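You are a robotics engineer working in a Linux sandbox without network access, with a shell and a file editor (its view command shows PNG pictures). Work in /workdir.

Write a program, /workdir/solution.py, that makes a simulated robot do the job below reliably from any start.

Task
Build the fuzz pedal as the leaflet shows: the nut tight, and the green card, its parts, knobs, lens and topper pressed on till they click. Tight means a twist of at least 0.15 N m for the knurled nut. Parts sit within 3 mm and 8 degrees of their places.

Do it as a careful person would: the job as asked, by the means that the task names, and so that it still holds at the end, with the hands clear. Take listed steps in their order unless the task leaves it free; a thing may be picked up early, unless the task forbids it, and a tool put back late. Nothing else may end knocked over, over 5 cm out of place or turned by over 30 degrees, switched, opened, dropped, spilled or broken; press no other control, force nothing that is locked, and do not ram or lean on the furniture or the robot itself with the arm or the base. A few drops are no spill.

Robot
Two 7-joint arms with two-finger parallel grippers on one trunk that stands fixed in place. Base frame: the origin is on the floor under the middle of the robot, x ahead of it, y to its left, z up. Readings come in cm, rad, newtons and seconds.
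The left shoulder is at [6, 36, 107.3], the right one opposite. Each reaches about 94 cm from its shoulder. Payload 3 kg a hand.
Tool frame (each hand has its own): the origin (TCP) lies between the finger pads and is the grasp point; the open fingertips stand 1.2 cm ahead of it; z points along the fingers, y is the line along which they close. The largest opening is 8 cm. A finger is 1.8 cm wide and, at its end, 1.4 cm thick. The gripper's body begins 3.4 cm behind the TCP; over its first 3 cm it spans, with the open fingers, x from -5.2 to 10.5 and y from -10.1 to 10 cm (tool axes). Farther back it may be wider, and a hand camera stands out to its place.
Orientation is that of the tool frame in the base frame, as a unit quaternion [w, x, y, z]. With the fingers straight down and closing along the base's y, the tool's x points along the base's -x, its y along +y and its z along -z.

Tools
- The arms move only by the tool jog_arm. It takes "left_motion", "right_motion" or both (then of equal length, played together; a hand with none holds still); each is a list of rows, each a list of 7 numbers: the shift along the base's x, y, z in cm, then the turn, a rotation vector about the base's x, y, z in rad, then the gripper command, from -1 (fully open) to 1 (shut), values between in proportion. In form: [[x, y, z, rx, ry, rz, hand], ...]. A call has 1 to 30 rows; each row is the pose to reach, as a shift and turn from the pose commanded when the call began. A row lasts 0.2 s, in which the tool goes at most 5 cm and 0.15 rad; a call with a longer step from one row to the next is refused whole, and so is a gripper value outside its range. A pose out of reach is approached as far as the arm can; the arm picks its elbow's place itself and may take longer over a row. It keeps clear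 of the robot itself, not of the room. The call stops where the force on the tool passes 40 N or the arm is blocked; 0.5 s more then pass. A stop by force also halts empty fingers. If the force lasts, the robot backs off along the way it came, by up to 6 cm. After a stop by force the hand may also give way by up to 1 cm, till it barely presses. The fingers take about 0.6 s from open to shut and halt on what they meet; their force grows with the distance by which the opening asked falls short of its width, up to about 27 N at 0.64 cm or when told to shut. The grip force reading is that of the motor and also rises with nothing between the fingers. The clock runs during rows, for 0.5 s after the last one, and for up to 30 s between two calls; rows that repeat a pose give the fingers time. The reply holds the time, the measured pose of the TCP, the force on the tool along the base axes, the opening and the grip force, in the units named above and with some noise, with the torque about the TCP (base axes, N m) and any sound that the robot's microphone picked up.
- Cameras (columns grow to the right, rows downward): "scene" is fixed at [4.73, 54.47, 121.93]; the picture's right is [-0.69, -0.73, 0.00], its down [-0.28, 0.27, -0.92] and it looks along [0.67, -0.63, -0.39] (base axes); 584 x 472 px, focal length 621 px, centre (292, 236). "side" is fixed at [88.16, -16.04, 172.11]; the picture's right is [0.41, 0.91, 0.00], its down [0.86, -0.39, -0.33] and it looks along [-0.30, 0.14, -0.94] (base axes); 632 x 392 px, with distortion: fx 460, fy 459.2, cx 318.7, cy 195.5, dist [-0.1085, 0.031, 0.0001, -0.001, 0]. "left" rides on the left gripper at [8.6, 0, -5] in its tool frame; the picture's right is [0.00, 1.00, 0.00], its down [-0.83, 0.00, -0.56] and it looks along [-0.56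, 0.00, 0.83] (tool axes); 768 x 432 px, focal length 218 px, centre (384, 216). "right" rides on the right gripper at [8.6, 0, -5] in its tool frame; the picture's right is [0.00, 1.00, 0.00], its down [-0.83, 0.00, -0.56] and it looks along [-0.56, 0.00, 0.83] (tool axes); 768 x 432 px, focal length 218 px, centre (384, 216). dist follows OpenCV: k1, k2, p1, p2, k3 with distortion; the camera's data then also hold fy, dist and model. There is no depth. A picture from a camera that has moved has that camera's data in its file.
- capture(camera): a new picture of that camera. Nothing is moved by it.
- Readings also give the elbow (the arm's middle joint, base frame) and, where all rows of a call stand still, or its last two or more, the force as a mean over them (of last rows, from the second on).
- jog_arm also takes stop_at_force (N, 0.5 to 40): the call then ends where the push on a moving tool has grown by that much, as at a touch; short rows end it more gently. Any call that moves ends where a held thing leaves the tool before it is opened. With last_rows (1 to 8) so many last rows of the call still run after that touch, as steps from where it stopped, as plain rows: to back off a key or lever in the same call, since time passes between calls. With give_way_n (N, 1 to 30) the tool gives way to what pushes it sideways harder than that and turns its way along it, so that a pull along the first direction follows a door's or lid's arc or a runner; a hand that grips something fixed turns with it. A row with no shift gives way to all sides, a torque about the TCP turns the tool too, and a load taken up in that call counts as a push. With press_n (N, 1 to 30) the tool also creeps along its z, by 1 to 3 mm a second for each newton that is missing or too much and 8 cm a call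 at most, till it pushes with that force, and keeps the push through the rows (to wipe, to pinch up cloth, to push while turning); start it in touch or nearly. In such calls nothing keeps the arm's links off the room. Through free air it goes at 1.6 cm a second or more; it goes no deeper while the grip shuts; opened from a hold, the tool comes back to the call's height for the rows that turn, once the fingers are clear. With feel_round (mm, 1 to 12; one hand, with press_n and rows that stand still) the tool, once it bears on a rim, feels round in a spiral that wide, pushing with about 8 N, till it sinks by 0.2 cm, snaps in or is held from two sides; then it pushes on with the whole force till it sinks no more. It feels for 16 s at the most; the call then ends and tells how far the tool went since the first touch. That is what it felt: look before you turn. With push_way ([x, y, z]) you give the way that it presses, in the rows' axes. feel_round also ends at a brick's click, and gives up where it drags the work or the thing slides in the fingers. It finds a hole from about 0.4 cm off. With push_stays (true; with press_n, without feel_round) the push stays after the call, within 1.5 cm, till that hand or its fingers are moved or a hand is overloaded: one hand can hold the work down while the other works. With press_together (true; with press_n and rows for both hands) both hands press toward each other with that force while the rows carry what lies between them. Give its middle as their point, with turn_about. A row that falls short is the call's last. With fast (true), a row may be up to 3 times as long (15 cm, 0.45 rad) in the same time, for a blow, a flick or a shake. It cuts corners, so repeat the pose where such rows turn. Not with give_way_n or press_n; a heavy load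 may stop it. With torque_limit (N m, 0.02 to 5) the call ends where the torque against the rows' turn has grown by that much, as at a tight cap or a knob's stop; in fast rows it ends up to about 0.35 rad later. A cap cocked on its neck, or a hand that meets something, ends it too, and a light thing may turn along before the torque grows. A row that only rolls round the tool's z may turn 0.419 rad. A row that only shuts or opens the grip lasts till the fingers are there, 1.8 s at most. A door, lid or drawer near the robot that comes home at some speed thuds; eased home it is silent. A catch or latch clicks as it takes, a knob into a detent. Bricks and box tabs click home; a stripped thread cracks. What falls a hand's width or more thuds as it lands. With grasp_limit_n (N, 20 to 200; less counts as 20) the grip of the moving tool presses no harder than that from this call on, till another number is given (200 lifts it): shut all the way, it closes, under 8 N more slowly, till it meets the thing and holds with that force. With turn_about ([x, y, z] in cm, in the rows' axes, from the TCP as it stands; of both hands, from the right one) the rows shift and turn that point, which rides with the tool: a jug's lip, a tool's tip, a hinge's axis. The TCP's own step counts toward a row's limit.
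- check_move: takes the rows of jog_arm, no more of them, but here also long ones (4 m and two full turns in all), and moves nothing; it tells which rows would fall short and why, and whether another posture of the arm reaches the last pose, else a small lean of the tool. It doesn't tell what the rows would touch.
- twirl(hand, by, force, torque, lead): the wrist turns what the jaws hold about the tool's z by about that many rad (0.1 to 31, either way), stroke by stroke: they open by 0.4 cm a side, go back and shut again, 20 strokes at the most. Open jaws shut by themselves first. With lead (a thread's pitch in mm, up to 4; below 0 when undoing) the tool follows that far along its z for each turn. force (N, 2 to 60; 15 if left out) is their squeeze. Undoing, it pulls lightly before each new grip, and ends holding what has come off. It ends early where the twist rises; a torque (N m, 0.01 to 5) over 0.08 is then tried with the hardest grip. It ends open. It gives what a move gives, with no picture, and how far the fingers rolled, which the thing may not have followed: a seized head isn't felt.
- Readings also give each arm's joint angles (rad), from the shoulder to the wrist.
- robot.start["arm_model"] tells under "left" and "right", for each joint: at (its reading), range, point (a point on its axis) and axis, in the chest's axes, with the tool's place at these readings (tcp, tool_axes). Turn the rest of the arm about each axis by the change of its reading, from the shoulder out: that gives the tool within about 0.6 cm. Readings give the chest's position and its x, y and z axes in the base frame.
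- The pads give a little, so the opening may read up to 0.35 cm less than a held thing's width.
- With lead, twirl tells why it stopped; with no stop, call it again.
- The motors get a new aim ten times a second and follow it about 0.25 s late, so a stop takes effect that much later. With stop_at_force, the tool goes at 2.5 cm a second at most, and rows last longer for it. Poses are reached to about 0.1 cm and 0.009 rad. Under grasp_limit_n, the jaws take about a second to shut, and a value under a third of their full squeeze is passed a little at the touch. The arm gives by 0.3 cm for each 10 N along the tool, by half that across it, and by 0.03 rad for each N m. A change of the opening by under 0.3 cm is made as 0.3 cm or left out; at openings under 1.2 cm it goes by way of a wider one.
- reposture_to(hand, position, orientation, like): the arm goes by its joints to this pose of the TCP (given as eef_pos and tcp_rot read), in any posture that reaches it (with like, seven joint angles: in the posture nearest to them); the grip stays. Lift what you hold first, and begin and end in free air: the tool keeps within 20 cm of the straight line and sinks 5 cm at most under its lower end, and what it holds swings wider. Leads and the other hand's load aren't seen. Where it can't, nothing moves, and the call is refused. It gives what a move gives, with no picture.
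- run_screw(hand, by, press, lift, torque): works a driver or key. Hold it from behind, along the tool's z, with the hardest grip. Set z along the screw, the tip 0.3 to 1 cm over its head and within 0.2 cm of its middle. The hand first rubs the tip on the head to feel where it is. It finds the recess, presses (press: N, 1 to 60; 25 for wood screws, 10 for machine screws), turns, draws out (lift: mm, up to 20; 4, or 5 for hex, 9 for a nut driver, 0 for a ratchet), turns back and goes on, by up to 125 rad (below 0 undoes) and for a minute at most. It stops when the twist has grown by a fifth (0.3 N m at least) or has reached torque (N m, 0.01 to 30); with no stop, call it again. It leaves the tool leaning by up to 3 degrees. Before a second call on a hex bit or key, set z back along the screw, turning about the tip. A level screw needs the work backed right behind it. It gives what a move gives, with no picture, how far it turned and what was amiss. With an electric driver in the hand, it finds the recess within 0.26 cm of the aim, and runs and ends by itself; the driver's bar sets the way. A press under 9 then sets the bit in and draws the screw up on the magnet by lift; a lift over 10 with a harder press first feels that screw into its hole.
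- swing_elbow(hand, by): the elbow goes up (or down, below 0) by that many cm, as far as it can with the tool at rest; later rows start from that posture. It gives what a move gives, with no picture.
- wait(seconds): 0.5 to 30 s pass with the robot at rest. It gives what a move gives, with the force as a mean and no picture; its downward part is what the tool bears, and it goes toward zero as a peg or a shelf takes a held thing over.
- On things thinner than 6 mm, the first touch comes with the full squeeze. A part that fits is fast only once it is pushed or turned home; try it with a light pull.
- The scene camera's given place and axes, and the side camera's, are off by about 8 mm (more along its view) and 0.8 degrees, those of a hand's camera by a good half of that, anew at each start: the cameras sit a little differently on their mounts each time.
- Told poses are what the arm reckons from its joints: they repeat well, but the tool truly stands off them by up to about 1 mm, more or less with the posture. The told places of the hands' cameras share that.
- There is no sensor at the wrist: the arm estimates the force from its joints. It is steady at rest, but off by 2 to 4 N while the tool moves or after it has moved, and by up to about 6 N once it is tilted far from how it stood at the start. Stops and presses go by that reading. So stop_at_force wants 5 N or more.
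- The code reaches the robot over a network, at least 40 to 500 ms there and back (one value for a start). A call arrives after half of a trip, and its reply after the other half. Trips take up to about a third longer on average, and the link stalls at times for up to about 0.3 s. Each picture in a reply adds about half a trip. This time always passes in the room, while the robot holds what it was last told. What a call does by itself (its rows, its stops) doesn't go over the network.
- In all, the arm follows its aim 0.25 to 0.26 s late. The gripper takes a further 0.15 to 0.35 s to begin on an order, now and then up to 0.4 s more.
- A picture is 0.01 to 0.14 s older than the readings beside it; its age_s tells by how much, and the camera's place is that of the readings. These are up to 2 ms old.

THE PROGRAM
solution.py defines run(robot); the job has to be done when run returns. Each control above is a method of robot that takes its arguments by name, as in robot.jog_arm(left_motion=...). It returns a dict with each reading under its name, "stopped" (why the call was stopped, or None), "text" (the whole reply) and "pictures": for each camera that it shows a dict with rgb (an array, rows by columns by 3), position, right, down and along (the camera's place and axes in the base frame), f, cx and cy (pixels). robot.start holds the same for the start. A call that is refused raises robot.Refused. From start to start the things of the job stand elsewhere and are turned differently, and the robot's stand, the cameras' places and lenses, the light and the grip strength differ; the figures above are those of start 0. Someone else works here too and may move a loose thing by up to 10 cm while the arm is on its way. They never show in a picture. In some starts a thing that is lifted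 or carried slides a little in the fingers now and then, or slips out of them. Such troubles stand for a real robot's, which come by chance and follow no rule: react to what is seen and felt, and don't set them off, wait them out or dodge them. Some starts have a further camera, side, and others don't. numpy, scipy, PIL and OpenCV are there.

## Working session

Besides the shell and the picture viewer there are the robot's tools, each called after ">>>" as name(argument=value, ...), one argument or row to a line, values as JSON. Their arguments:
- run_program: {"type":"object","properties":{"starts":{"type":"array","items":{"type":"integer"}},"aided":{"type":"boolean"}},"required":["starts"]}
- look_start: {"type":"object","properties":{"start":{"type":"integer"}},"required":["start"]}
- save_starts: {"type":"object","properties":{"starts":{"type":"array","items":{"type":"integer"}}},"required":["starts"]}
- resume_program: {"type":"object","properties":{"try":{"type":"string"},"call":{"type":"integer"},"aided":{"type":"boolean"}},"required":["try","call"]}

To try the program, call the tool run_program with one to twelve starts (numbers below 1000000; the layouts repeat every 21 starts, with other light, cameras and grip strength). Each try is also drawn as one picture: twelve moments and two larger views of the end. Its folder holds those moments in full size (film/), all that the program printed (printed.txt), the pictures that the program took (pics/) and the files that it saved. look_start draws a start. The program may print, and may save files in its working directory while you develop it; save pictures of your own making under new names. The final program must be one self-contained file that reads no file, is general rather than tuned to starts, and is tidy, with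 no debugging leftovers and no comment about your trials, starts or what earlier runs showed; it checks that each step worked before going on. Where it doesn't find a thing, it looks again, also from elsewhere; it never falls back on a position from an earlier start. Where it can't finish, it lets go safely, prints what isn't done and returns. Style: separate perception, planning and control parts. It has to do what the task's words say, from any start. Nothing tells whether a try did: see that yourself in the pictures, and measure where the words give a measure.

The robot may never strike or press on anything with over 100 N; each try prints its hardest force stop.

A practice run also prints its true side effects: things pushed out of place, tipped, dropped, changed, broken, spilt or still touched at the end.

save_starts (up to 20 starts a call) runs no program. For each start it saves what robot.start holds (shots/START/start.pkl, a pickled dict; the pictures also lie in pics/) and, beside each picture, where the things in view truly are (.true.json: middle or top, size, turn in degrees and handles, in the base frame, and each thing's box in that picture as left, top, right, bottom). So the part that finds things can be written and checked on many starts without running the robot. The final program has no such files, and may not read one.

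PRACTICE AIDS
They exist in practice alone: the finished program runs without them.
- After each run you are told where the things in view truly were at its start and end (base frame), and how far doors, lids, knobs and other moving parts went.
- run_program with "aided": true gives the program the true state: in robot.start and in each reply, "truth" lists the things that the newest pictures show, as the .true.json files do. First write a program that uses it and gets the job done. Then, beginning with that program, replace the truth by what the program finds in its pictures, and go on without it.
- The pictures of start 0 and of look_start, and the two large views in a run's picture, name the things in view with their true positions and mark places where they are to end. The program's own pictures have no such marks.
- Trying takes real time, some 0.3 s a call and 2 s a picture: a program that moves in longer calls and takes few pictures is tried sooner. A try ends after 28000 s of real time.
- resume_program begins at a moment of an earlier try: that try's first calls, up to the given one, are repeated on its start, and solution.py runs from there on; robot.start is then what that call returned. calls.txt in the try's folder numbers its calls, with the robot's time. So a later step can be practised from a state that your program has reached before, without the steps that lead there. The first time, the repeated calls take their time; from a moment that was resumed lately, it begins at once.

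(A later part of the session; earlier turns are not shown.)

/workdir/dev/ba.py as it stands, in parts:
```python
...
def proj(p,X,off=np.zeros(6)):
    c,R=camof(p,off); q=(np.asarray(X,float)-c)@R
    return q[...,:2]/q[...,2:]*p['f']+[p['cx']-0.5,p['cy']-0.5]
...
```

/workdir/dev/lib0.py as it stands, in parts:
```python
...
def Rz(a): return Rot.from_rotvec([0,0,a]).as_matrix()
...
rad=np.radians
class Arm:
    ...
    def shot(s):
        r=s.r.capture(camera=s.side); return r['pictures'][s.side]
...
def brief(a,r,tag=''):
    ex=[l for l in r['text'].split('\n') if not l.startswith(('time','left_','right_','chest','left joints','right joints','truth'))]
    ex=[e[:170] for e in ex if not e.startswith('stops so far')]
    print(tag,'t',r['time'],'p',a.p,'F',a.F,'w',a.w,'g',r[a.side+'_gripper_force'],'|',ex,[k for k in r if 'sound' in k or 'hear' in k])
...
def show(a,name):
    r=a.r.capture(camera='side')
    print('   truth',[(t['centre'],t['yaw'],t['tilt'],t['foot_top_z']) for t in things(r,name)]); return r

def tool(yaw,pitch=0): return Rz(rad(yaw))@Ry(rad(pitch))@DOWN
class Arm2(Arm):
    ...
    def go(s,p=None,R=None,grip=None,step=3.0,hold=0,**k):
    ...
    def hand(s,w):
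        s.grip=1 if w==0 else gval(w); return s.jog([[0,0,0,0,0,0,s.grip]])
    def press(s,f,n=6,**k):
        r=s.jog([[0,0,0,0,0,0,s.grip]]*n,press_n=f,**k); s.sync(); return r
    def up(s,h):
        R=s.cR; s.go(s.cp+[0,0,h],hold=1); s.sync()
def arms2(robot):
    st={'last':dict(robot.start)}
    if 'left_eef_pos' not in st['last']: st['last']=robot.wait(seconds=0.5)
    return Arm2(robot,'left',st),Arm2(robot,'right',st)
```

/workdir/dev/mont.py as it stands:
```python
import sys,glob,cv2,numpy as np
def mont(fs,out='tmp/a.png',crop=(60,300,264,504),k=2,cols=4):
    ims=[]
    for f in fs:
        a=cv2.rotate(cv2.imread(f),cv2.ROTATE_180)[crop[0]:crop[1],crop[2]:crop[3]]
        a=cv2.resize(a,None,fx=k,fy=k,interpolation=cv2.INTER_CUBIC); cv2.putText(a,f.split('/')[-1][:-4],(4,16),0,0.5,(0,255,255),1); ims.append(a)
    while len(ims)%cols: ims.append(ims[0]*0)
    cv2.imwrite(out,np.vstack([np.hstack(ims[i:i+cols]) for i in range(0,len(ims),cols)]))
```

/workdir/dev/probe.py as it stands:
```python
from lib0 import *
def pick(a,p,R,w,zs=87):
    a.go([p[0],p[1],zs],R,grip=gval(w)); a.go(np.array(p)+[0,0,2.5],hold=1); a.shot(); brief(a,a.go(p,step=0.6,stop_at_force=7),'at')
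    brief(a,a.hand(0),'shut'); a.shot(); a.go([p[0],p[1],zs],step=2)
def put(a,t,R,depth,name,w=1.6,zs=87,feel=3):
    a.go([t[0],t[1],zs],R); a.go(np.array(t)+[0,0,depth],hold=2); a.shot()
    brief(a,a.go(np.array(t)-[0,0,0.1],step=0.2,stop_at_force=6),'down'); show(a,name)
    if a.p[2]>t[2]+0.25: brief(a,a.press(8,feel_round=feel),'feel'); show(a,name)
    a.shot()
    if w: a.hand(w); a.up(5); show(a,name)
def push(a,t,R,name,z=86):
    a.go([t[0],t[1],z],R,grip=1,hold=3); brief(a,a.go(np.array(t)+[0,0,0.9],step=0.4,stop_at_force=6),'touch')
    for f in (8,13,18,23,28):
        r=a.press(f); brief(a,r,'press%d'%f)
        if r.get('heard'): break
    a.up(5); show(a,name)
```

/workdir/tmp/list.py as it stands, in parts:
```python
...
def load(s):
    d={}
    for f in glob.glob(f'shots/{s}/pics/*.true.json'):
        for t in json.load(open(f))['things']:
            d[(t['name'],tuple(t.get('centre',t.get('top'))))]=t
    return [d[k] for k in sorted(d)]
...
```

View /workdir/tmp/a.png

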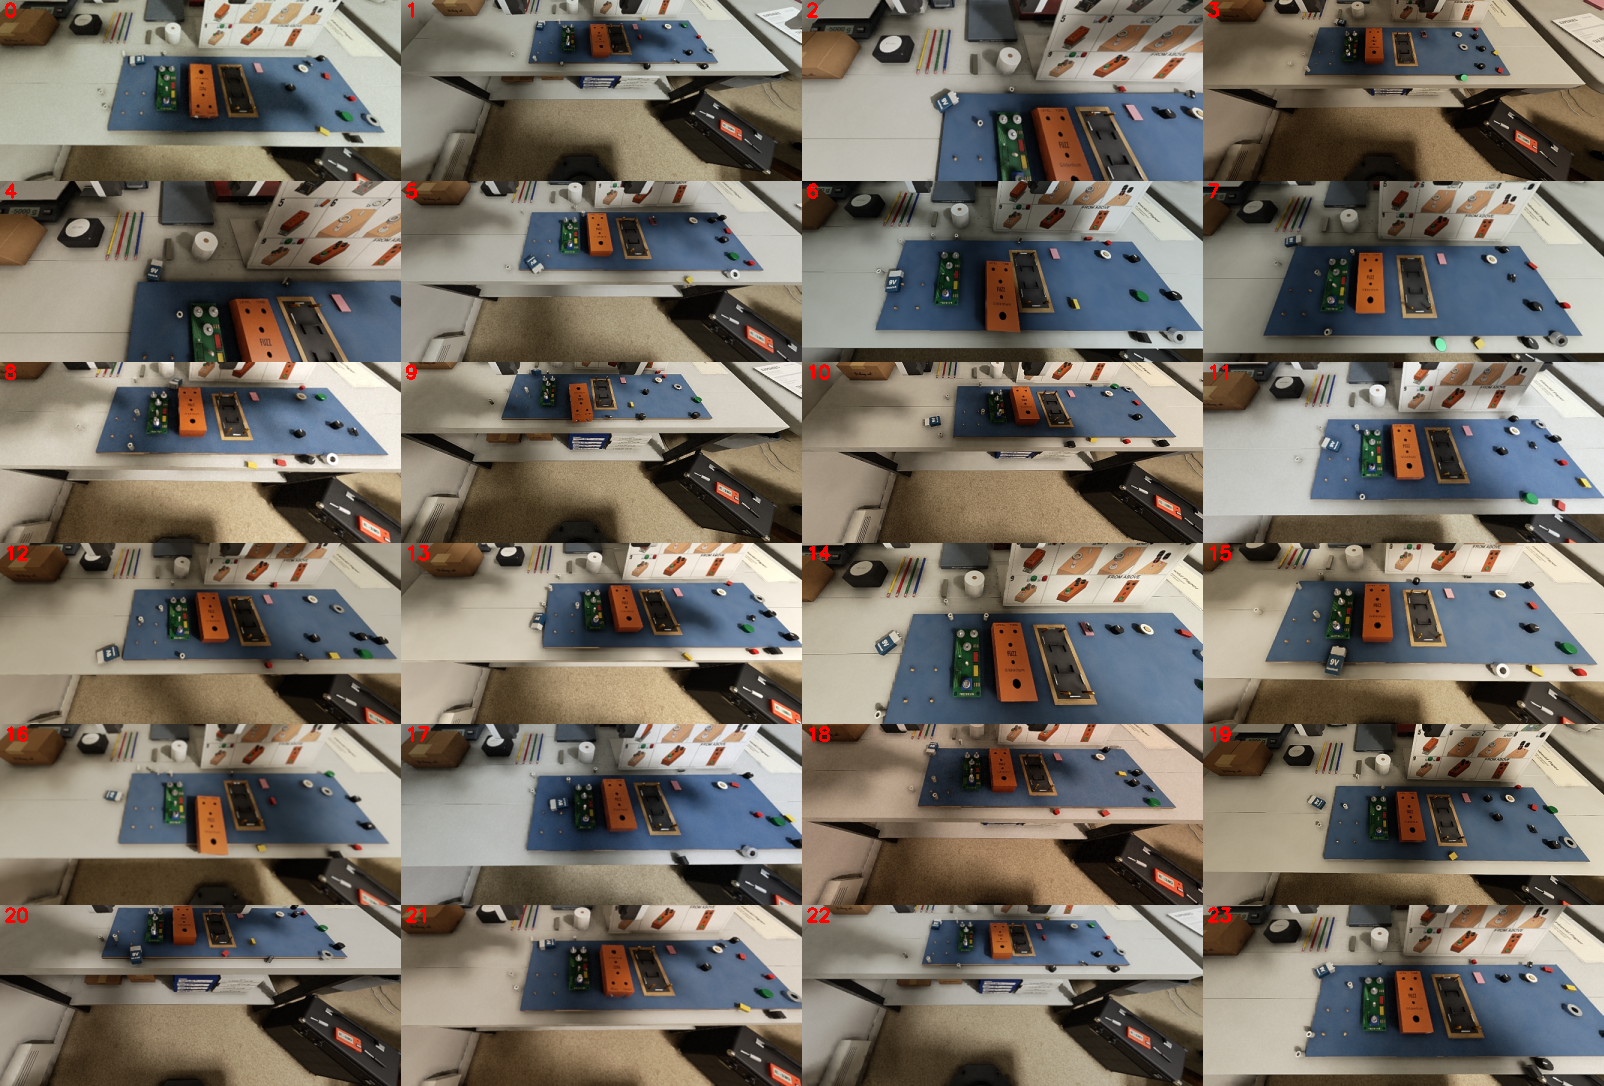

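```bash
cd /workdir; cat > solution.py <<'E'
import sys; sys.path.insert(0,'/workdir/dev')
from probe import *
def run(robot):
    L,R=arms2(robot)
    # close looks
    for c in ((64.4,-20.5,76),(76.0,-25.9,75)):
        for yaw in (0,90):
            Rm=tool(yaw); h=Rz(rad(yaw))@np.array([1,0,0])
            p=np.array([c[0],c[1],78.3])+h*5.5
            if c[2]==75 and yaw==0: p=np.array([c[0],c[1],78.3])+Rz(rad(-80))@np.array([5.5,0,0]); Rm=tool(-80)
            R.go([p[0],p[1],86],Rm,grip=-1); R.go(p+[0,0,0.9],hold=2,stop_at_force=8); R.shot(); R.up(7)
    print([(t['name'],t['centre'],t['yaw'],t['tilt']) for t in robot.start['truth']])
    pick(R,[64.4,-20.5,77.75],tool(90),3.2)
    R.go([64.2-2.1,7.2-1.72,86],tool(90),hold=2); R.shot()
    # battery with left
    b=np.array([71.1,18.6,77.5])
    R.go([60,-20,92],tool(90))
    pick(L,b,tool(-5),4.4)
    L.go([64.2,-12,87],tool(0),hold=1); L.shot(); show(L,'batt')
    L.go([64.2,-12,80],tool(0),hold=1); L.shot()
    brief(L,L.go([64.2,-12,77.6],step=0.3,stop_at_force=6),'batt down'); show(L,'batt'); L.shot()
    L.hand(3.6); L.up(9); L.shot(); show(L,'batt')
    L.go([55,20,95])
E

```

```text
(no output)
```

>>> run_program(
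  starts=[1],
  aided=true,
)

```text
start 1: the program ran to its end; ended at 70 s after 46 calls; force stops 1, the hardest at 40 N; side effects: fz red is still touched; picture: runs/013_start1/film.png
truly, at the start (base frame, cm): pedal battery middle [71.1, 18.6, 76.9], turned -95.0 degrees; board spacer middle [53.1, 9.2, 75.9], turned -169.0 degrees; board spacer middle [54.9, 18.6, 76.9], turned 160.0 degrees; board spacer middle [73.1, 11.2, 76.9], turned -137.0 degrees; board spacer middle [57.1, 27.0, 75.9], turned 142.0 degrees; pedal cover middle [62.2, -4.3, 77.8], turned -90.0 degrees; switch washer middle [70.0, -33.5, 77.0], turned -90.0 degrees; pedal circuit card middle [64.2, 7.2, 78.8], turned -90.0 degrees; chip middle [53.8, -30.0, 76.4], turned -46.0 degrees; film capacitor middle [64.4, -20.5, 76.6], turned -90.0 degrees; film capacitor middle [76.0, -25.9, 75.6], turned 7.0 degrees; knurled nut middle [58.3, -44.2, 76.4], turned 13.0 degrees; pedal knob middle [57.3, -36.0, 76.7], turned 53.0 degrees; pedal knob middle [52.3, -39.3, 75.7], turned 28.0 degrees; pedal knob middle [52.3, -19.9, 75.7], turned -121.0 degrees; lamp lens middle [64.7, -43.5, 76.5], turned 122.0 degrees
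truly, at the end (base frame, cm): pedal battery middle [64.3, -11.9, 77.9], turned 0.0 degrees; board spacer middle [53.1, 9.2, 75.9], turned -169.0 degrees; board spacer middle [54.9, 18.6, 76.9], turned 160.0 degrees; board spacer middle [73.1, 11.2, 76.9], turned -137.0 degrees; board spacer middle [57.1, 27.0, 75.9], turned 142.0 degrees; pedal cover middle [62.2, -4.3, 77.8], turned -90.0 degrees; switch washer middle [70.0, -33.5, 77.0], turned -90.0 degrees; pedal circuit card middle [64.2, 7.2, 78.8], turned -90.0 degrees; chip middle [53.8, -30.0, 76.4], turned -46.0 degrees; film capacitor middle [60.5, -21.1, 91.4], turned -93.0 degrees; film capacitor middle [76.0, -25.9, 75.6], turned 7.0 degrees; knurled nut middle [58.3, -44.2, 76.4], turned 13.0 degrees; pedal knob middle [57.3, -36.0, 76.7], turned 53.0 degrees; pedal knob middle [52.3, -39.3, 75.7], turned 28.0 degrees; pedal knob middle [52.3, -19.9, 75.7], turned -121.0 degrees; lamp lens middle [64.7, -43.5, 76.5], turned 123.0 degrees
[('pedal battery', [71.1, 18.6, 76.9], -95.0, 0), ('board spacer', [53.1, 9.2, 75.9], -169.0, 0), ('board spacer', [54.9, 18.6, 76.9], 160.0, 0), ('board spacer', [73.1, 11.2, 76.9], -137.0, 0), ('board spacer', [57.1, 27.0, 75.9], 142.0, 0), ('pedal cover', [62.2, -4.3, 77.8], -90.0, 0), ('switch washer', [70.0, -33.5, 77.0], -90.0, 0), ('pedal circuit card', [64.2, 7.2, 78.8], -90.0, 0), ('chip', [53.8, -30.0, 76.4], -46.0, 0), ('film capacitor', [64.4, -20.5, 76.6], -90.0, 0), ('film capacitor', [76.0, -25.9, 75.6], 7.0, 180), ('knurled nut', [58.3, -44.2, 76.4], 13.0, 0), ('pedal knob', [57.3, -36.0, 76.7], 53.0, 0), ('pedal knob', [52.3, -39.3, 75.7], 28.0, 0), ('pedal knob', [52.3, -19.9, 75.7], -121.0, 0), ('lamp lens', [64.7, -43.5, 76.5], 122.0, 0)]
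at t 37.5 p [ 64.42 -20.49  77.72] F [ 0.1  0.7 -0.7] w 3.22 g 0.0 | [] []
shut t 38.7 p [ 64.43 -20.48  77.72] F [ 0.2  0.8 -0.6] w 1.7 g 34.9 | [] []
at t 53.4 p [71.13 18.62 77.51] F [-0.4  0.3  1.6] w 4.4 g 0.1 | [] []
shut t 55.1 p [71.12 18.62 77.51] F [-0.2  0.4  1.6] w 2.59 g 35.4 | [] []
   truth [([65.0, -10.1, 86.0], -89.0, 4, [85.0, 86.9])]
batt down t 63.4 p [ 65.15 -10.39  85.3 ] F [-0.1 28.   9.4] w 2.59 g 35.0 | ['left hand out of reach, approached as far as the arm can: row 2 (row 2: the arm would meet the other arm; short by 0.5 cm and 0.0 rad)'] []
   truth [([65.1, -10.5, 84.7], -89.0, 6, [83.7, 85.7])]
   truth [([64.3, -11.9, 77.9], 0.0, 88, [76.3, 79.6])]
```

```bash
cd /workdir; ls runs/013_start1/pics/*.png | tr '\n' ' '; cat runs/013_start1/calls.txt | cut -c1-100 | head -50; python3 - <<'E'
import sys,glob; sys.path.insert(0,'dev')
from mont import mont
fs=sorted(glob.glob('runs/013_start1/pics/*right.png'))[1:]
mont(fs[:4],'tmp/a.png',crop=(200,432,264,504),k=3,cols=2)
E
```

```text
runs/013_start1/pics/000_left.png runs/013_start1/pics/000_right.png runs/013_start1/pics/000_scene.png runs/013_start1/pics/000_side.png runs/013_start1/pics/004_right.png runs/013_start1/pics/009_right.png runs/013_start1/pics/014_right.png runs/013_start1/pics/019_right.png runs/013_start1/pics/024_right.png runs/013_start1/pics/027_right.png runs/013_start1/pics/031_right.png runs/013_start1/pics/036_left.png runs/013_start1/pics/040_left.png runs/013_start1/pics/044_left.png runs/013_start1/pics/045_side.png runs/013_start1/pics/048_left.png runs/013_start1/pics/050_side.png runs/013_start1/pics/051_left.png runs/013_start1/pics/054_left.png runs/013_start1/pics/055_side.png 1 2.8 s jog_arm
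2 6.6 s jog_arm
3 6.7 s capture
4 8.2 s jog_arm
5 11.2 s jog_arm
6 14.7 s jog_arm
7 14.8 s capture
8 16.2 s jog_arm
9 21.3 s jog_arm
10 22.5 s jog_arm
11 22.6 s capture
12 24.1 s jog_arm
13 29.1 s jog_arm
14 30.9 s jog_arm
15 31.0 s capture
16 32.5 s jog_arm
17 34.1 s jog_arm
18 35.6 s jog_arm
19 35.8 s capture
20 37.5 s jog_arm
21 38.7 s jog_arm
22 38.8 s capture
23 40.5 s jog_arm
24 43.9 s jog_arm
25 44.1 s capture
26 46.6 s jog_arm
27 50.1 s jog_arm
28 51.6 s jog_arm
29 51.7 s capture
30 53.4 s jog_arm
31 55.1 s jog_arm
32 55.3 s capture
33 57.0 s jog_arm
34 60.8 s jog_arm
35 60.9 s capture
36 61.1 s capture
37 62.2 s jog_arm
38 62.3 s capture
39 63.4 s jog_arm
40 63.5 s capture
41 63.7 s capture
42 65.0 s jog_arm
43 66.6 s jog_arm
44 66.7 s capture
45 66.9 s capture
46 70.0 s jog_arm
```

View /workdir/tmp/a.png

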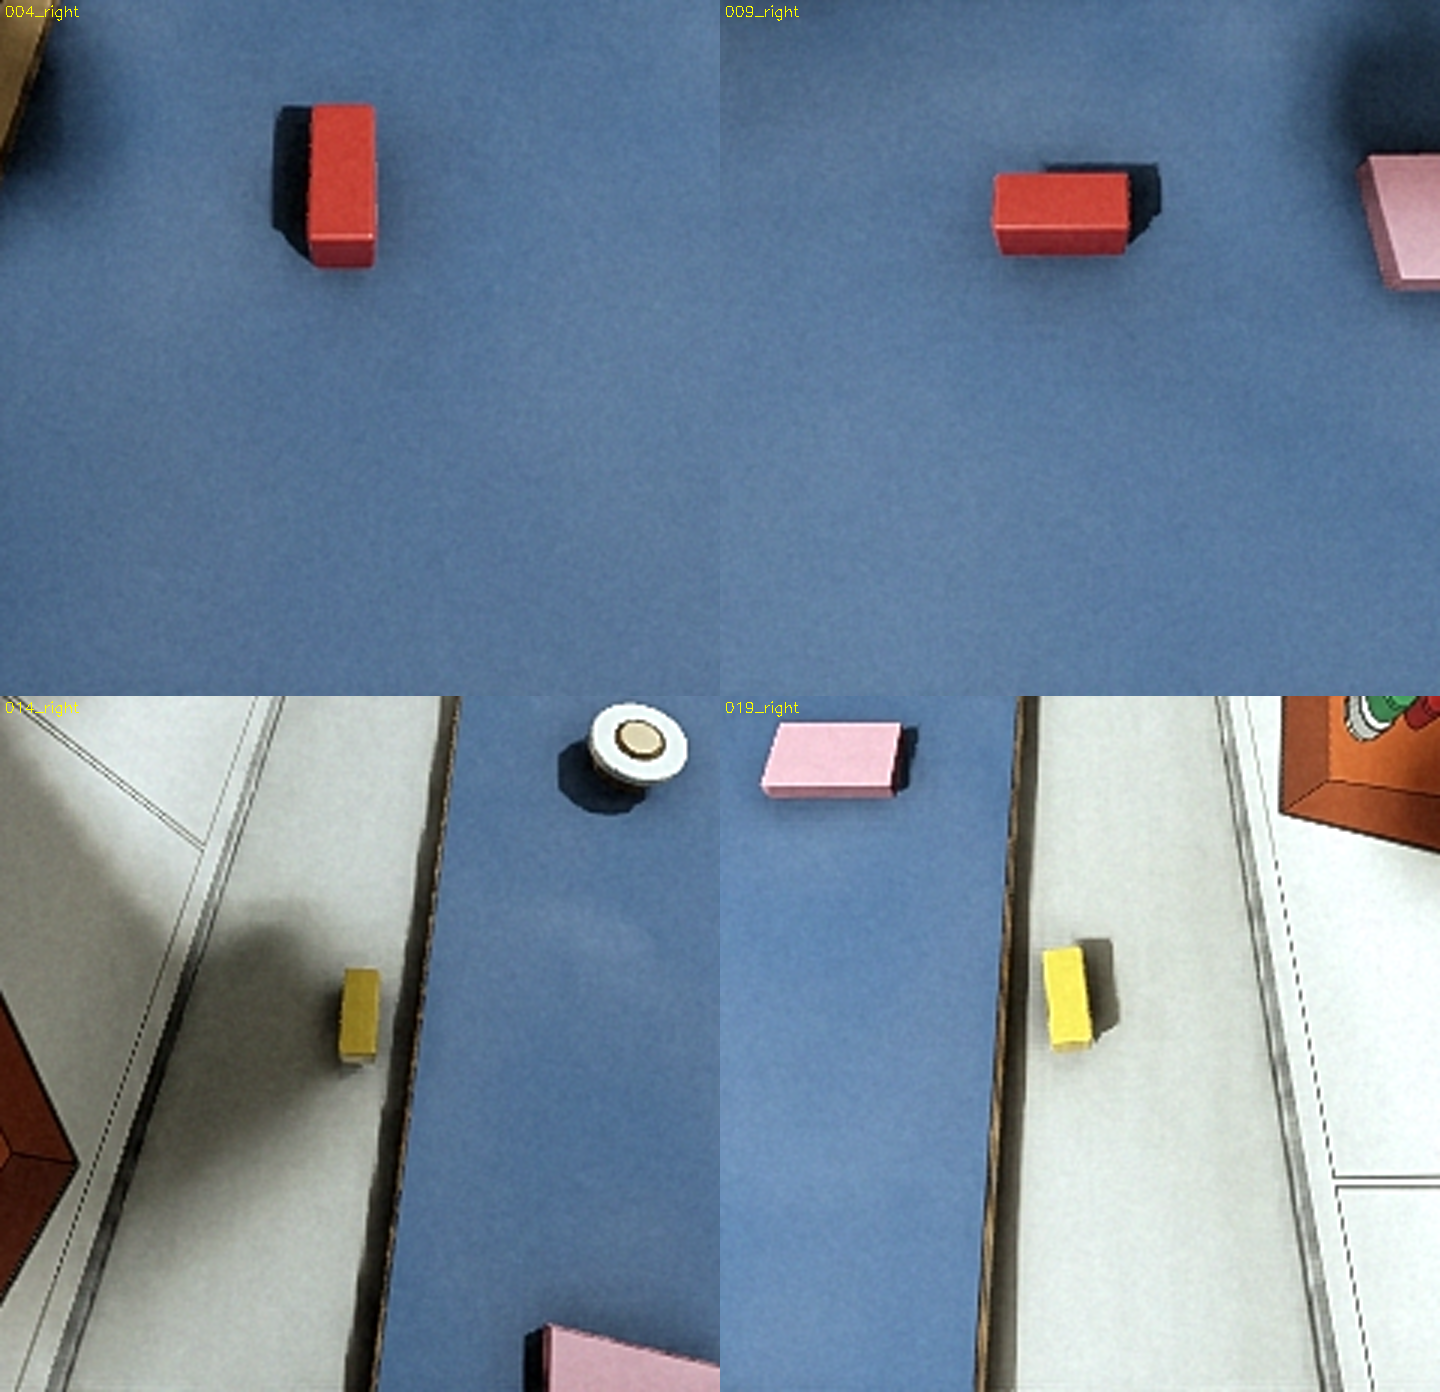

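```bash
cd /workdir; cat > solution.py <<'E'
import sys; sys.path.insert(0,'/workdir/dev')
from probe import *
def run(robot):
    L,R=arms2(robot); R.grip=1
    L.go([45,35,100])
    t=np.array([64.2+0.33,7.2-1.72,77.2+1.72])
    for yaw in (-90,):
        R.go([t[0],t[1],86],tool(0)); R.go([t[0],t[1],86],tool(yaw)); R.go(t+[0,0,0.8],hold=2); R.shot(); show(R,'capac')
        brief(R,R.go(t-[0,0,0.2],step=0.1,stop_at_force=5),'down'); show(R,'capac')
        if R.p[2]>t[2]+0.1: brief(R,R.press(8,feel_round=2),'feel'); show(R,'capac')
        for f in (6,10,14,18,22,26):
            r=R.press(f); brief(R,r,'press%d'%f)
            if r.get('heard'): break
        show(R,'capac'); R.hand(2.6); R.up(6)
    # yellow, upside down
    pick(R,[76,-25.9,75+1.72],tool(7),3.0)
    t=np.array([64.2-2.1,7.2-1.72,77.2+1.72])
    R.go([t[0],t[1],86],tool(0)); R.go(t+[0,0,0.8],hold=2); R.shot(); show(R,'capac')
    R.go([50,-35,95])
    b=np.array([71.1,18.6,77.5])
    pick(L,b,tool(-5),4.4)
    L.go([64.2,-12,87],tool(0),hold=1); L.shot(); show(L,'batt')
    L.go([64.2,-12,80],tool(0),hold=1); L.shot()
    brief(L,L.go([64.2,-12,77.6],step=0.3,stop_at_force=6),'batt down'); show(L,'batt'); L.shot()
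    L.hand(3.6); L.up(9); L.shot(); show(L,'batt')
E
```

```text
(no output)
```

>>> resume_program(
  try="013_start1",
  call=24,
  aided=true,
)

```text
start 1: the program ran to its end; ended at 110 s after 46 calls; force stops 0; side effects: fz yellow is still touched; picture: runs/014_start1/film.png
truly, at the start (base frame, cm): pedal battery middle [71.1, 18.6, 76.9], turned -95.0 degrees; board spacer middle [53.1, 9.2, 75.9], turned -169.0 degrees; board spacer middle [54.9, 18.6, 76.9], turned 160.0 degrees; board spacer middle [73.1, 11.2, 76.9], turned -137.0 degrees; board spacer middle [57.1, 27.0, 75.9], turned 142.0 degrees; pedal cover middle [62.2, -4.3, 77.8], turned -90.0 degrees; switch washer middle [70.0, -33.5, 77.0], turned -90.0 degrees; pedal circuit card middle [64.2, 7.2, 78.8], turned -90.0 degrees; chip middle [53.8, -30.0, 76.4], turned -46.0 degrees; film capacitor middle [64.4, -20.5, 76.6], turned -90.0 degrees; film capacitor middle [76.0, -25.9, 75.6], turned 7.0 degrees; knurled nut middle [58.3, -44.2, 76.4], turned 13.0 degrees; pedal knob middle [57.3, -36.0, 76.7], turned 53.0 degrees; pedal knob middle [52.3, -39.3, 75.7], turned 28.0 degrees; pedal knob middle [52.3, -19.9, 75.7], turned -121.0 degrees; lamp lens middle [64.7, -43.5, 76.5], turned 122.0 degrees
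truly, at the end (base frame, cm): pedal battery middle [64.2, -12.0, 77.2], turned -90.0 degrees; board spacer middle [53.1, 9.2, 75.9], turned -169.0 degrees; board spacer middle [54.9, 18.6, 76.9], turned 160.0 degrees; board spacer middle [73.1, 11.2, 76.9], turned -137.0 degrees; board spacer middle [57.1, 27.0, 75.9], turned 142.0 degrees; pedal cover middle [62.2, -4.3, 77.8], turned -90.0 degrees; switch washer middle [70.0, -33.5, 77.0], turned -90.0 degrees; pedal circuit card middle [64.3, 7.3, 78.8], turned -90.0 degrees; chip middle [53.8, -30.0, 76.4], turned -46.0 degrees; film capacitor middle [64.6, 5.6, 77.7], turned 89.0 degrees; film capacitor middle [49.9, -35.0, 93.8], turned 0.0 degrees; knurled nut middle [58.3, -44.2, 76.4], turned 13.0 degrees; pedal knob middle [57.3, -36.0, 76.7], turned 53.0 degrees; pedal knob middle [52.3, -39.3, 75.7], turned 28.0 degrees; pedal knob middle [52.3, -19.9, 75.7], turned -121.0 degrees; lamp lens middle [64.7, -43.5, 76.5], turned 122.0 degrees
   truth [([64.6, 5.6, 78.5], 89.0, 0, [77.9, 79.1]), ([76.0, -25.9, 75.6], 7.0, 180, [75.0, 76.2])]
down t 57.9 p [64.6   5.52 78.93] F [1.4 1.7 0.6] w 1.7 g 34.7 | ["stopped in row 10 (right hand): the force on the tool changed by as much as was asked; the commanded pose now lies on the row's line, as far along as the tool got"] []
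   truth [([64.6, 5.6, 77.8], 89.0, 0, [77.2, 78.4]), ([76.0, -25.9, 75.6], 7.0, 180, [75.0, 76.2])]
press6 t 59.9 p [64.62  5.54 78.89] F [0.4 1.7 6.5] w 1.7 g 35.1 | [] []
press10 t 61.7 p [64.62  5.53 78.86] F [-1.3  0.9 10.3] w 1.7 g 35.1 | [] []
press14 t 63.6 p [64.63  5.54 78.84] F [-2.8 -0.3 14. ] w 1.7 g 35.2 | [] []
press18 t 65.4 p [64.61  5.54 78.81] F [-4.2 -1.7 17.7] w 1.7 g 35.4 | ['heard: snap'] ['heard']
   truth [([64.6, 5.6, 77.7], 90.0, 0, [77.1, 78.3]), ([76.0, -25.9, 75.6], 7.0, 180, [75.0, 76.2])]
at t 76.3 p [ 76.01 -25.98  76.78] F [-0.9  0.3 -0.3] w 3.0 g 0.0 | [] []
shut t 78.3 p [ 76.03 -25.96  76.77] F [0.1 0.9 2.4] w 1.7 g 34.9 | [] []
   truth [([64.6, 5.6, 77.7], 89.0, 0, [77.1, 78.3]), ([62.1, 5.4, 78.5], 0.0, 180, [77.9, 79.1])]
at t 95.3 p [71.1  18.61 77.51] F [-0.3  0.7  1. ] w 4.4 g 0.0 | [] []
shut t 97.1 p [71.09 18.61 77.51] F [-0.3  0.6  0.7] w 2.59 g 35.6 | [] []
   truth [([64.1, -12.0, 86.4], -90.0, 0, [85.5, 87.3])]
batt down t 106.4 p [ 64.22 -12.01  77.82] F [-3.1 -0.3  3. ] w 2.59 g 35.3 | [] []
   truth [([64.2, -12.0, 77.2], -90.0, 0, [76.3, 78.1])]
   truth [([64.2, -12.0, 77.2], -90.0, 0, [76.3, 78.0])]
```

```bash
cd /workdir; cut -c1-250 runs/014_start1/printed.txt
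```

```text
   truth [([64.6, 5.6, 78.5], 89.0, 0, [77.9, 79.1]), ([76.0, -25.9, 75.6], 7.0, 180, [75.0, 76.2])]
down t 57.9 p [64.6   5.52 78.93] F [1.4 1.7 0.6] w 1.7 g 34.7 | ["stopped in row 10 (right hand): the force on the tool changed by as much as was asked; the commanded pose now lies on the row's line, as far along as the tool got"] []
   truth [([64.6, 5.6, 77.8], 89.0, 0, [77.2, 78.4]), ([76.0, -25.9, 75.6], 7.0, 180, [75.0, 76.2])]
press6 t 59.9 p [64.62  5.54 78.89] F [0.4 1.7 6.5] w 1.7 g 35.1 | [] []
press10 t 61.7 p [64.62  5.53 78.86] F [-1.3  0.9 10.3] w 1.7 g 35.1 | [] []
press14 t 63.6 p [64.63  5.54 78.84] F [-2.8 -0.3 14. ] w 1.7 g 35.2 | [] []
press18 t 65.4 p [64.61  5.54 78.81] F [-4.2 -1.7 17.7] w 1.7 g 35.4 | ['heard: snap'] ['heard']
   truth [([64.6, 5.6, 77.7], 90.0, 0, [77.1, 78.3]), ([76.0, -25.9, 75.6], 7.0, 180, [75.0, 76.2])]
at t 76.3 p [ 76.01 -25.98  76.78] F [-0.9  0.3 -0.3] w 3.0 g 0.0 | [] []
shut t 78.3 p [ 76.03 -25.96  76.77] F [0.1 0.9 2.4] w 1.7 g 34.9 | [] []
   truth [([64.6, 5.6, 77.7], 89.0, 0, [77.1, 78.3]), ([62.1, 5.4, 78.5], 0.0, 180, [77.9, 79.1])]
at t 95.3 p [71.1  18.61 77.51] F [-0.3  0.7  1. ] w 4.4 g 0.0 | [] []
shut t 97.1 p [71.09 18.61 77.51] F [-0.3  0.6  0.7] w 2.59 g 35.6 | [] []
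   truth [([64.1, -12.0, 86.4], -90.0, 0, [85.5, 87.3])]
batt down t 106.4 p [ 64.22 -12.01  77.82] F [-3.1 -0.3  3. ] w 2.59 g 35.3 | [] []
   truth [([64.2, -12.0, 77.2], -90.0, 0, [76.3, 78.1])]
   truth [([64.2, -12.0, 77.2], -90.0, 0, [76.3, 78.0])]
```

```bash
cd /workdir; cat > solution.py <<'E'
import sys; sys.path.insert(0,'/workdir/dev')
from probe import *
def run(robot):
    L,R=arms2(robot); R.grip=1
    t=np.array([64.3-2.1,7.3-1.72,77.2+1.77])
    R.go([t[0],t[1],86],tool(90))
    # turn in the hand is impossible here: go in by the ends, shifted outward
    R.go([58,-15,86],tool(90)); R.go([58,-15,77.85],step=1,hold=1); R.hand(2.6); R.up(3)
    pick(R,[58,-15,77.8],tool(0),1.6)
    t=np.array([64.3-2.1,7.3-1.72,77.2+1.8])
    for off in ([0.12,0.1,0],[-0.15,0.0,0],[0,0,0]):
        R.go([t[0],t[1],84],tool(0)); R.go(t+off+[0,0,0.6],hold=2); show(R,'capac')
        brief(R,R.go(t+off-[0,0,0.4],step=0.1,stop_at_force=5),'down'); show(R,'capac')
        if R.p[2]>t[2]+0.08: brief(R,R.press(8,feel_round=2),'feel'); show(R,'capac')
        R.shot()
        brief(R,R.press(8),'p8')
        if off!=[0,0,0]: R.up(2)
    for f in (14,20,26):
        r=R.press(f); brief(R,r,'press%d'%f)
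    show(R,'capac'); R.up(2); show(R,'capac')
E
sed -n 40,62p runs/014_start1/calls.txt | tr '\n' ';'
```

```text
40 72.9 s jog_arm;41 74.5 s jog_arm;42 74.6 s capture;43 76.3 s jog_arm;44 78.3 s jog_arm;45 78.4 s capture;46 80.3 s jog_arm;47 83.4 s jog_arm;48 85.0 s jog_arm;49 85.1 s capture;50 85.3 s capture;51 89.0 s jog_arm;52 92.0 s jog_arm;53 93.5 s jog_arm;54 93.6 s capture;55 95.3 s jog_arm;56 97.1 s jog_arm;57 97.2 s capture;58 98.9 s jog_arm;59 102.0 s jog_arm;60 102.1 s capture;61 102.3 s capture;62 103.8 s jog_arm;
```

```bash
cd /workdir; sed -i 's/58,-15/58,-22/g' solution.py
```

```text
(no output)
```

>>> resume_program(
  try="014_start1",
  call=47,
  aided=true,
)

```text
start 1: the program ran to its end; ended at 155 s after 43 calls; force stops 2, the hardest at 40 N; side effects: fz yellow is still touched; picture: runs/015_start1/film.png
truly, at the start (base frame, cm): pedal battery middle [71.1, 18.6, 76.9], turned -95.0 degrees; board spacer middle [53.1, 9.2, 75.9], turned -169.0 degrees; board spacer middle [54.9, 18.6, 76.9], turned 160.0 degrees; board spacer middle [73.1, 11.2, 76.9], turned -137.0 degrees; board spacer middle [57.1, 27.0, 75.9], turned 142.0 degrees; pedal cover middle [62.2, -4.3, 77.8], turned -90.0 degrees; switch washer middle [70.0, -33.5, 77.0], turned -90.0 degrees; pedal circuit card middle [64.2, 7.2, 78.8], turned -90.0 degrees; chip middle [53.8, -30.0, 76.4], turned -46.0 degrees; film capacitor middle [64.4, -20.5, 76.6], turned -90.0 degrees; film capacitor middle [76.0, -25.9, 75.6], turned 7.0 degrees; knurled nut middle [58.3, -44.2, 76.4], turned 13.0 degrees; pedal knob middle [57.3, -36.0, 76.7], turned 53.0 degrees; pedal knob middle [52.3, -39.3, 75.7], turned 28.0 degrees; pedal knob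 middle [52.3, -19.9, 75.7], turned -121.0 degrees; lamp lens middle [64.7, -43.5, 76.5], turned 122.0 degrees
truly, at the end (base frame, cm): pedal battery middle [71.1, 18.6, 76.9], turned -95.0 degrees; board spacer middle [53.1, 9.2, 75.9], turned -169.0 degrees; board spacer middle [54.9, 18.6, 76.9], turned 160.0 degrees; board spacer middle [73.1, 11.2, 76.9], turned -137.0 degrees; board spacer middle [57.1, 27.0, 75.9], turned 142.0 degrees; pedal cover middle [62.2, -4.3, 77.8], turned -90.0 degrees; switch washer middle [70.0, -33.5, 77.0], turned -90.0 degrees; pedal circuit card middle [64.5, 7.3, 78.8], turned -90.0 degrees; chip middle [53.8, -30.0, 76.4], turned -46.0 degrees; film capacitor middle [64.8, 5.6, 77.7], turned 89.0 degrees; film capacitor middle [62.1, 5.6, 78.3], turned 90.0 degrees; knurled nut middle [58.3, -44.2, 76.4], turned 13.0 degrees; pedal knob middle [57.3, -36.0, 76.7], turned 53.0 degrees; pedal knob middle [52.3, -39.3, 75.7], turned 28.0 degrees; pedal knob middle [52.3, -19.9, 75.7], turned -121.0 degrees; lamp lens middle [64.7, -43.5, 76.5], turned 122.0 degrees
at t 100.5 p [ 58.06 -22.    77.79] F [-1.   1.   1.3] w 1.59 g 0.1 | [] []
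shut t 101.7 p [ 58.04 -22.    77.78] F [-1.1  1.1  1. ] w 0.7 g 34.5 | [] []
   truth [([64.6, 5.6, 77.7], 89.0, 0, [77.1, 78.3]), ([62.1, 5.7, 79.2], 90.0, 179, [78.6, 79.8])]
down t 109.0 p [62.24  5.62 80.32] F [-0.3  0.   2. ] w 0.7 g 35.2 | ["stopped in row 4 (right hand): the force on the tool changed by as much as was asked; the commanded pose now lies on the row's line, as far along as the tool got"] []
   truth [([64.7, 5.6, 77.7], 89.0, 0, [77.1, 78.3]), ([62.1, 5.7, 79.2], 90.0, 179, [78.6, 79.8])]
feel t 127.4 p [62.01  5.8  78.95] F [1.  2.  5.9] w 0.7 g 34.8 | ['the right tool went since the first touch: [-0.28, 0.14, -0.11]'] []
   truth [([64.7, 5.7, 77.6], 88.0, 0, [77.0, 78.2]), ([61.9, 5.8, 77.9], 89.0, 180, [77.3, 78.5])]
p8 t 129.7 p [62.    5.8  78.93] F [0.2 0.9 8.4] w 0.7 g 35.6 | [] []
   truth [([64.5, 5.7, 77.7], 89.0, 0, [77.1, 78.3]), ([61.9, 5.6, 78.6], 90.0, 180, [78.0, 79.2])]
down t 136.2 p [62.08  5.59 78.96] F [ 0.8 -0.1  1. ] w 0.7 g 35.3 | ["stopped in row 10 (right hand): the force on the tool changed by as much as was asked; the commanded pose now lies on the row's line, as far along as the tool got"] []
   truth [([64.5, 5.7, 77.7], 89.0, 0, [77.1, 78.3]), ([61.9, 5.6, 78.0], 90.0, 180, [77.4, 78.6])]
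p8 t 138.3 p [62.1   5.61 78.94] F [-1.3 -0.7  7.6] w 0.7 g 34.9 | [] []
   truth [([64.8, 5.6, 77.7], 88.0, 0, [77.1, 78.3]), ([62.0, 5.6, 79.2], 90.0, 179, [78.6, 79.8])]
down t 146.1 p [62.25  5.59 78.98] F [ 0.2  0.7 -0.8] w 0.7 g 35.2 | ["stopped in row 17 (right hand): the force on the tool changed by as much as was asked; the commanded pose now lies on the row's line, as far along as the tool got"] []
   truth [([64.8, 5.6, 77.7], 88.0, 0, [77.1, 78.3]), ([62.1, 5.6, 78.0], 90.0, 179, [77.4, 78.6])]
p8 t 148.4 p [62.29  5.64 78.93] F [-1.5 -1.7  8. ] w 0.7 g 35.2 | [] []
press14 t 150.3 p [62.31  5.65 78.89] F [-3.7 -3.  15.5] w 0.7 g 35.4 | [] []
press20 t 152.1 p [62.34  5.67 78.88] F [-4.9 -4.2 19.4] w 0.7 g 35.0 | [] []
press26 t 153.9 p [62.4   5.7  78.79] F [-3.7 -4.5 25.4] w 0.7 g 35.0 | [] []
   truth [([64.8, 5.7, 77.6], 88.0, 0, [77.0, 78.2]), ([62.2, 5.7, 77.8], 91.0, 177, [77.2, 78.5])]
   truth [([64.8, 5.6, 77.7], 89.0, 0, [77.1, 78.3]), ([62.1, 5.6, 78.3], 90.0, 177, [77.6, 78.9])]
```

```bash
cd /workdir; cat > tmp/o2.py <<'E'
import sys; sys.path.insert(0,'dev')
from ba import *
log=pickle.load(open('runs/006_start0/log.pkl','rb')); oL,oR=pickle.load(open('tmp/off006.pkl','rb'))
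for i,l in enumerate(log[:26]): print(i,l[0],np.round(l[2]['position'],1),np.round(l[2]['along'],2))
ims=[]
for i in (0,5,10,15):
    p=log[i][2]
    uv=proj(p,[64.2,12.2,78],oL); u,v=uv.astype(int)
    a=cv2.getRectSubPix(p['rgb'],(260,260),(float(u),float(v)))
    ims.append(cv2.resize(a[::-1,::-1,::-1].copy(),None,fx=3,fy=3,interpolation=cv2.INTER_CUBIC))
cv2.imwrite('tmp/a.png',np.vstack([np.hstack(ims[:2]),np.hstack(ims[2:])]))
E
python3 tmp/o2.py
```

```text
0 card [58.6 12.2 88.1] [ 0.56 -0.   -0.83]
1 card [59.3 15.  88. ] [ 0.49 -0.28 -0.83]
2 card [61.4 17.  88.2] [ 0.28 -0.49 -0.83]
3 card [64.1 17.8 88.1] [-0.   -0.56 -0.83]
4 card [67.  17.  88.1] [-0.28 -0.48 -0.83]
5 card [69.1 15.  88.1] [-0.49 -0.29 -0.83]
6 card [69.8 12.3 88.1] [-0.56 -0.   -0.83]
7 card [64.2 17.7 88.1] [ 0.   -0.56 -0.83]
8 card [58.6 12.3 88. ] [ 0.57 -0.01 -0.82]
9 card [59.4  9.2 88. ] [ 0.49  0.29 -0.82]
10 card [61.4  7.3 88.2] [ 0.28  0.48 -0.83]
11 card [64.2  6.6 88.2] [ 0.    0.56 -0.83]
12 cardtop [61.2 12.2 90.1] [ 0.33  0.   -0.94]
13 cardtop [64.1 12.2 90. ] [ 0.34  0.   -0.94]
14 cardtop [67.2 12.2 90.2] [ 0.33 -0.01 -0.94]
15 cardlow [58.2 12.1 86.4] [ 0.67  0.   -0.74]
16 cardlow [62.2 12.1 86.4] [ 0.67  0.   -0.74]
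17 cardlow [66.2 12.2 86.4] [ 0.68 -0.   -0.74]
18 base [64.2  0.2 87. ] [ 0.   -0.56 -0.83]
19 base [60.3 -1.4 87. ] [ 0.4  -0.4  -0.83]
20 base [58.6 -5.5 86.9] [ 0.56  0.01 -0.83]
21 base [60.3 -9.4 87. ] [ 0.4   0.4  -0.82]
22 base [ 64.3 -11.   87. ] [-0.    0.56 -0.83]
23 base [68.2 -9.4 87. ] [-0.39  0.4  -0.83]
24 basetop [59.2 -5.4 88.1] [ 0.49 -0.   -0.87]
25 basetop [64.3 -5.4 88. ] [ 0.48  0.   -0.87]
```

View /workdir/tmp/a.png

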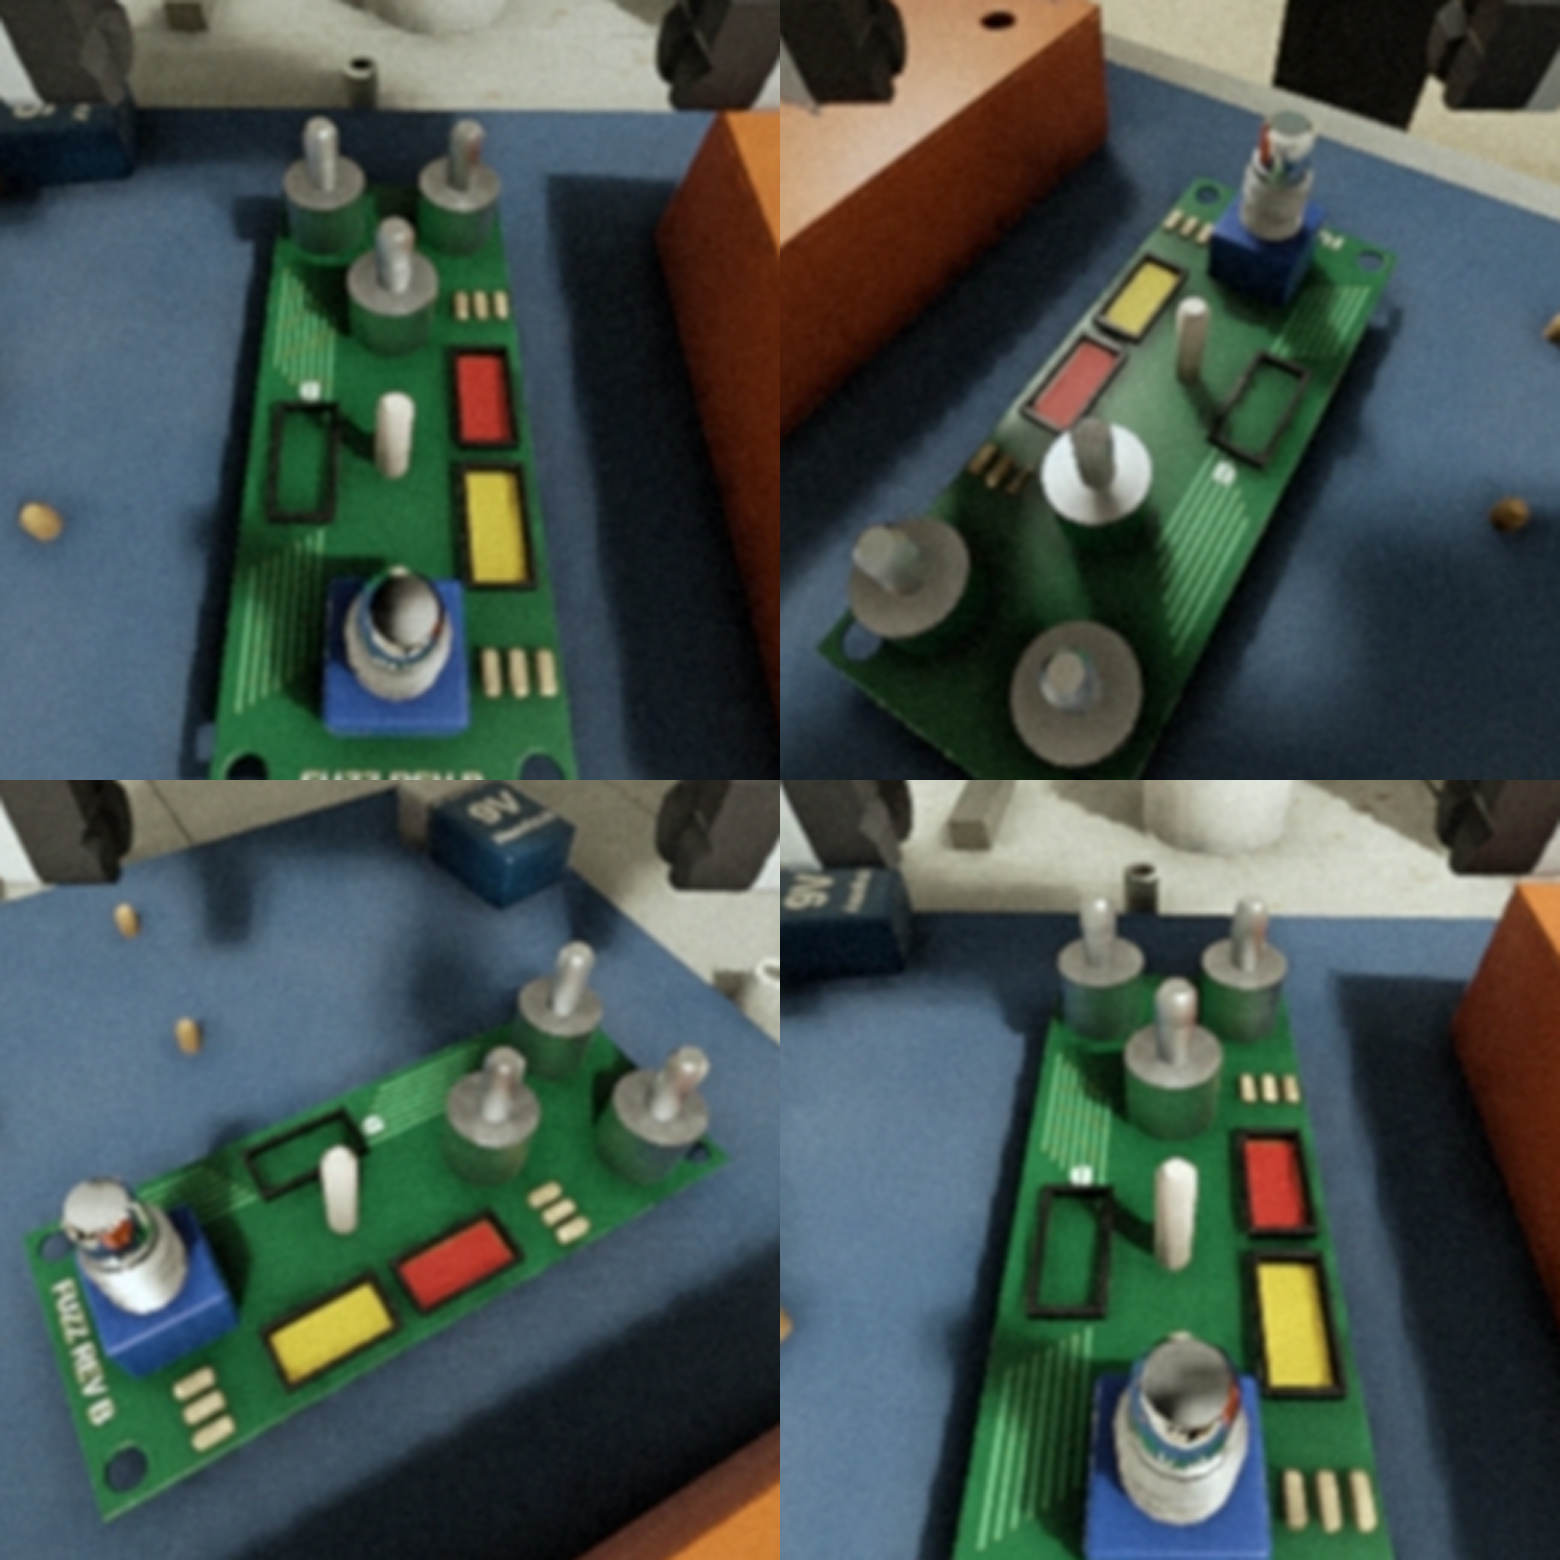

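```bash
cd /workdir
cat > tmp/o2.py <<'E'
import sys; sys.path.insert(0,'dev')
from ba import *
log=pickle.load(open('runs/006_start0/log.pkl','rb')); oL,oR=pickle.load(open('tmp/off006.pkl','rb'))
for i,l in enumerate(log[26:]): print(i+26,l[0],l[3]['right_width'],np.round(l[2]['position'],1),np.round(l[2]['along'],2))
ims=[]
for i in (26,28,30):
    a=log[i][2]['rgb'][250:432,110:658,::-1]
    a=(255*(a/255.)**0.7).astype(np.uint8)
    ims.append(cv2.resize(a,None,fx=3,fy=3,interpolation=cv2.INTER_CUBIC))
cv2.imwrite('tmp/a.png',np.vstack(ims))
E
python3 tmp/o2.py
```

```text
26 fingers 8.0 [ 48.5 -17.   87.5] [ 0.41  0.   -0.91]
27 fingers 6.01 [ 48.5 -17.   87.4] [ 0.41  0.   -0.91]
28 fingers 4.0 [ 48.5 -17.   87.4] [ 0.41  0.   -0.91]
29 fingers 2.0 [ 48.5 -17.   87.4] [ 0.41  0.   -0.91]
30 fingers 0.0 [ 48.5 -17.   87.4] [ 0.41  0.   -0.91]
31 fingers 8.0 [ 48.5 -17.   87.4] [ 0.41  0.   -0.91]
32 hand 8.0 [52.  25.  98.8] [ 0. -1. -0.]
33 hand 0.0 [52.  25.  98.8] [ 0. -1. -0.]
34 hand 0.0 [52.  25.  98.8] [ 0. -1. -0.]
35 hand 0.0 [52.  25.  98.8] [ 0. -1. -0.]
36 hand 8.0 [52.  25.  98.8] [ 0. -1. -0.]
```

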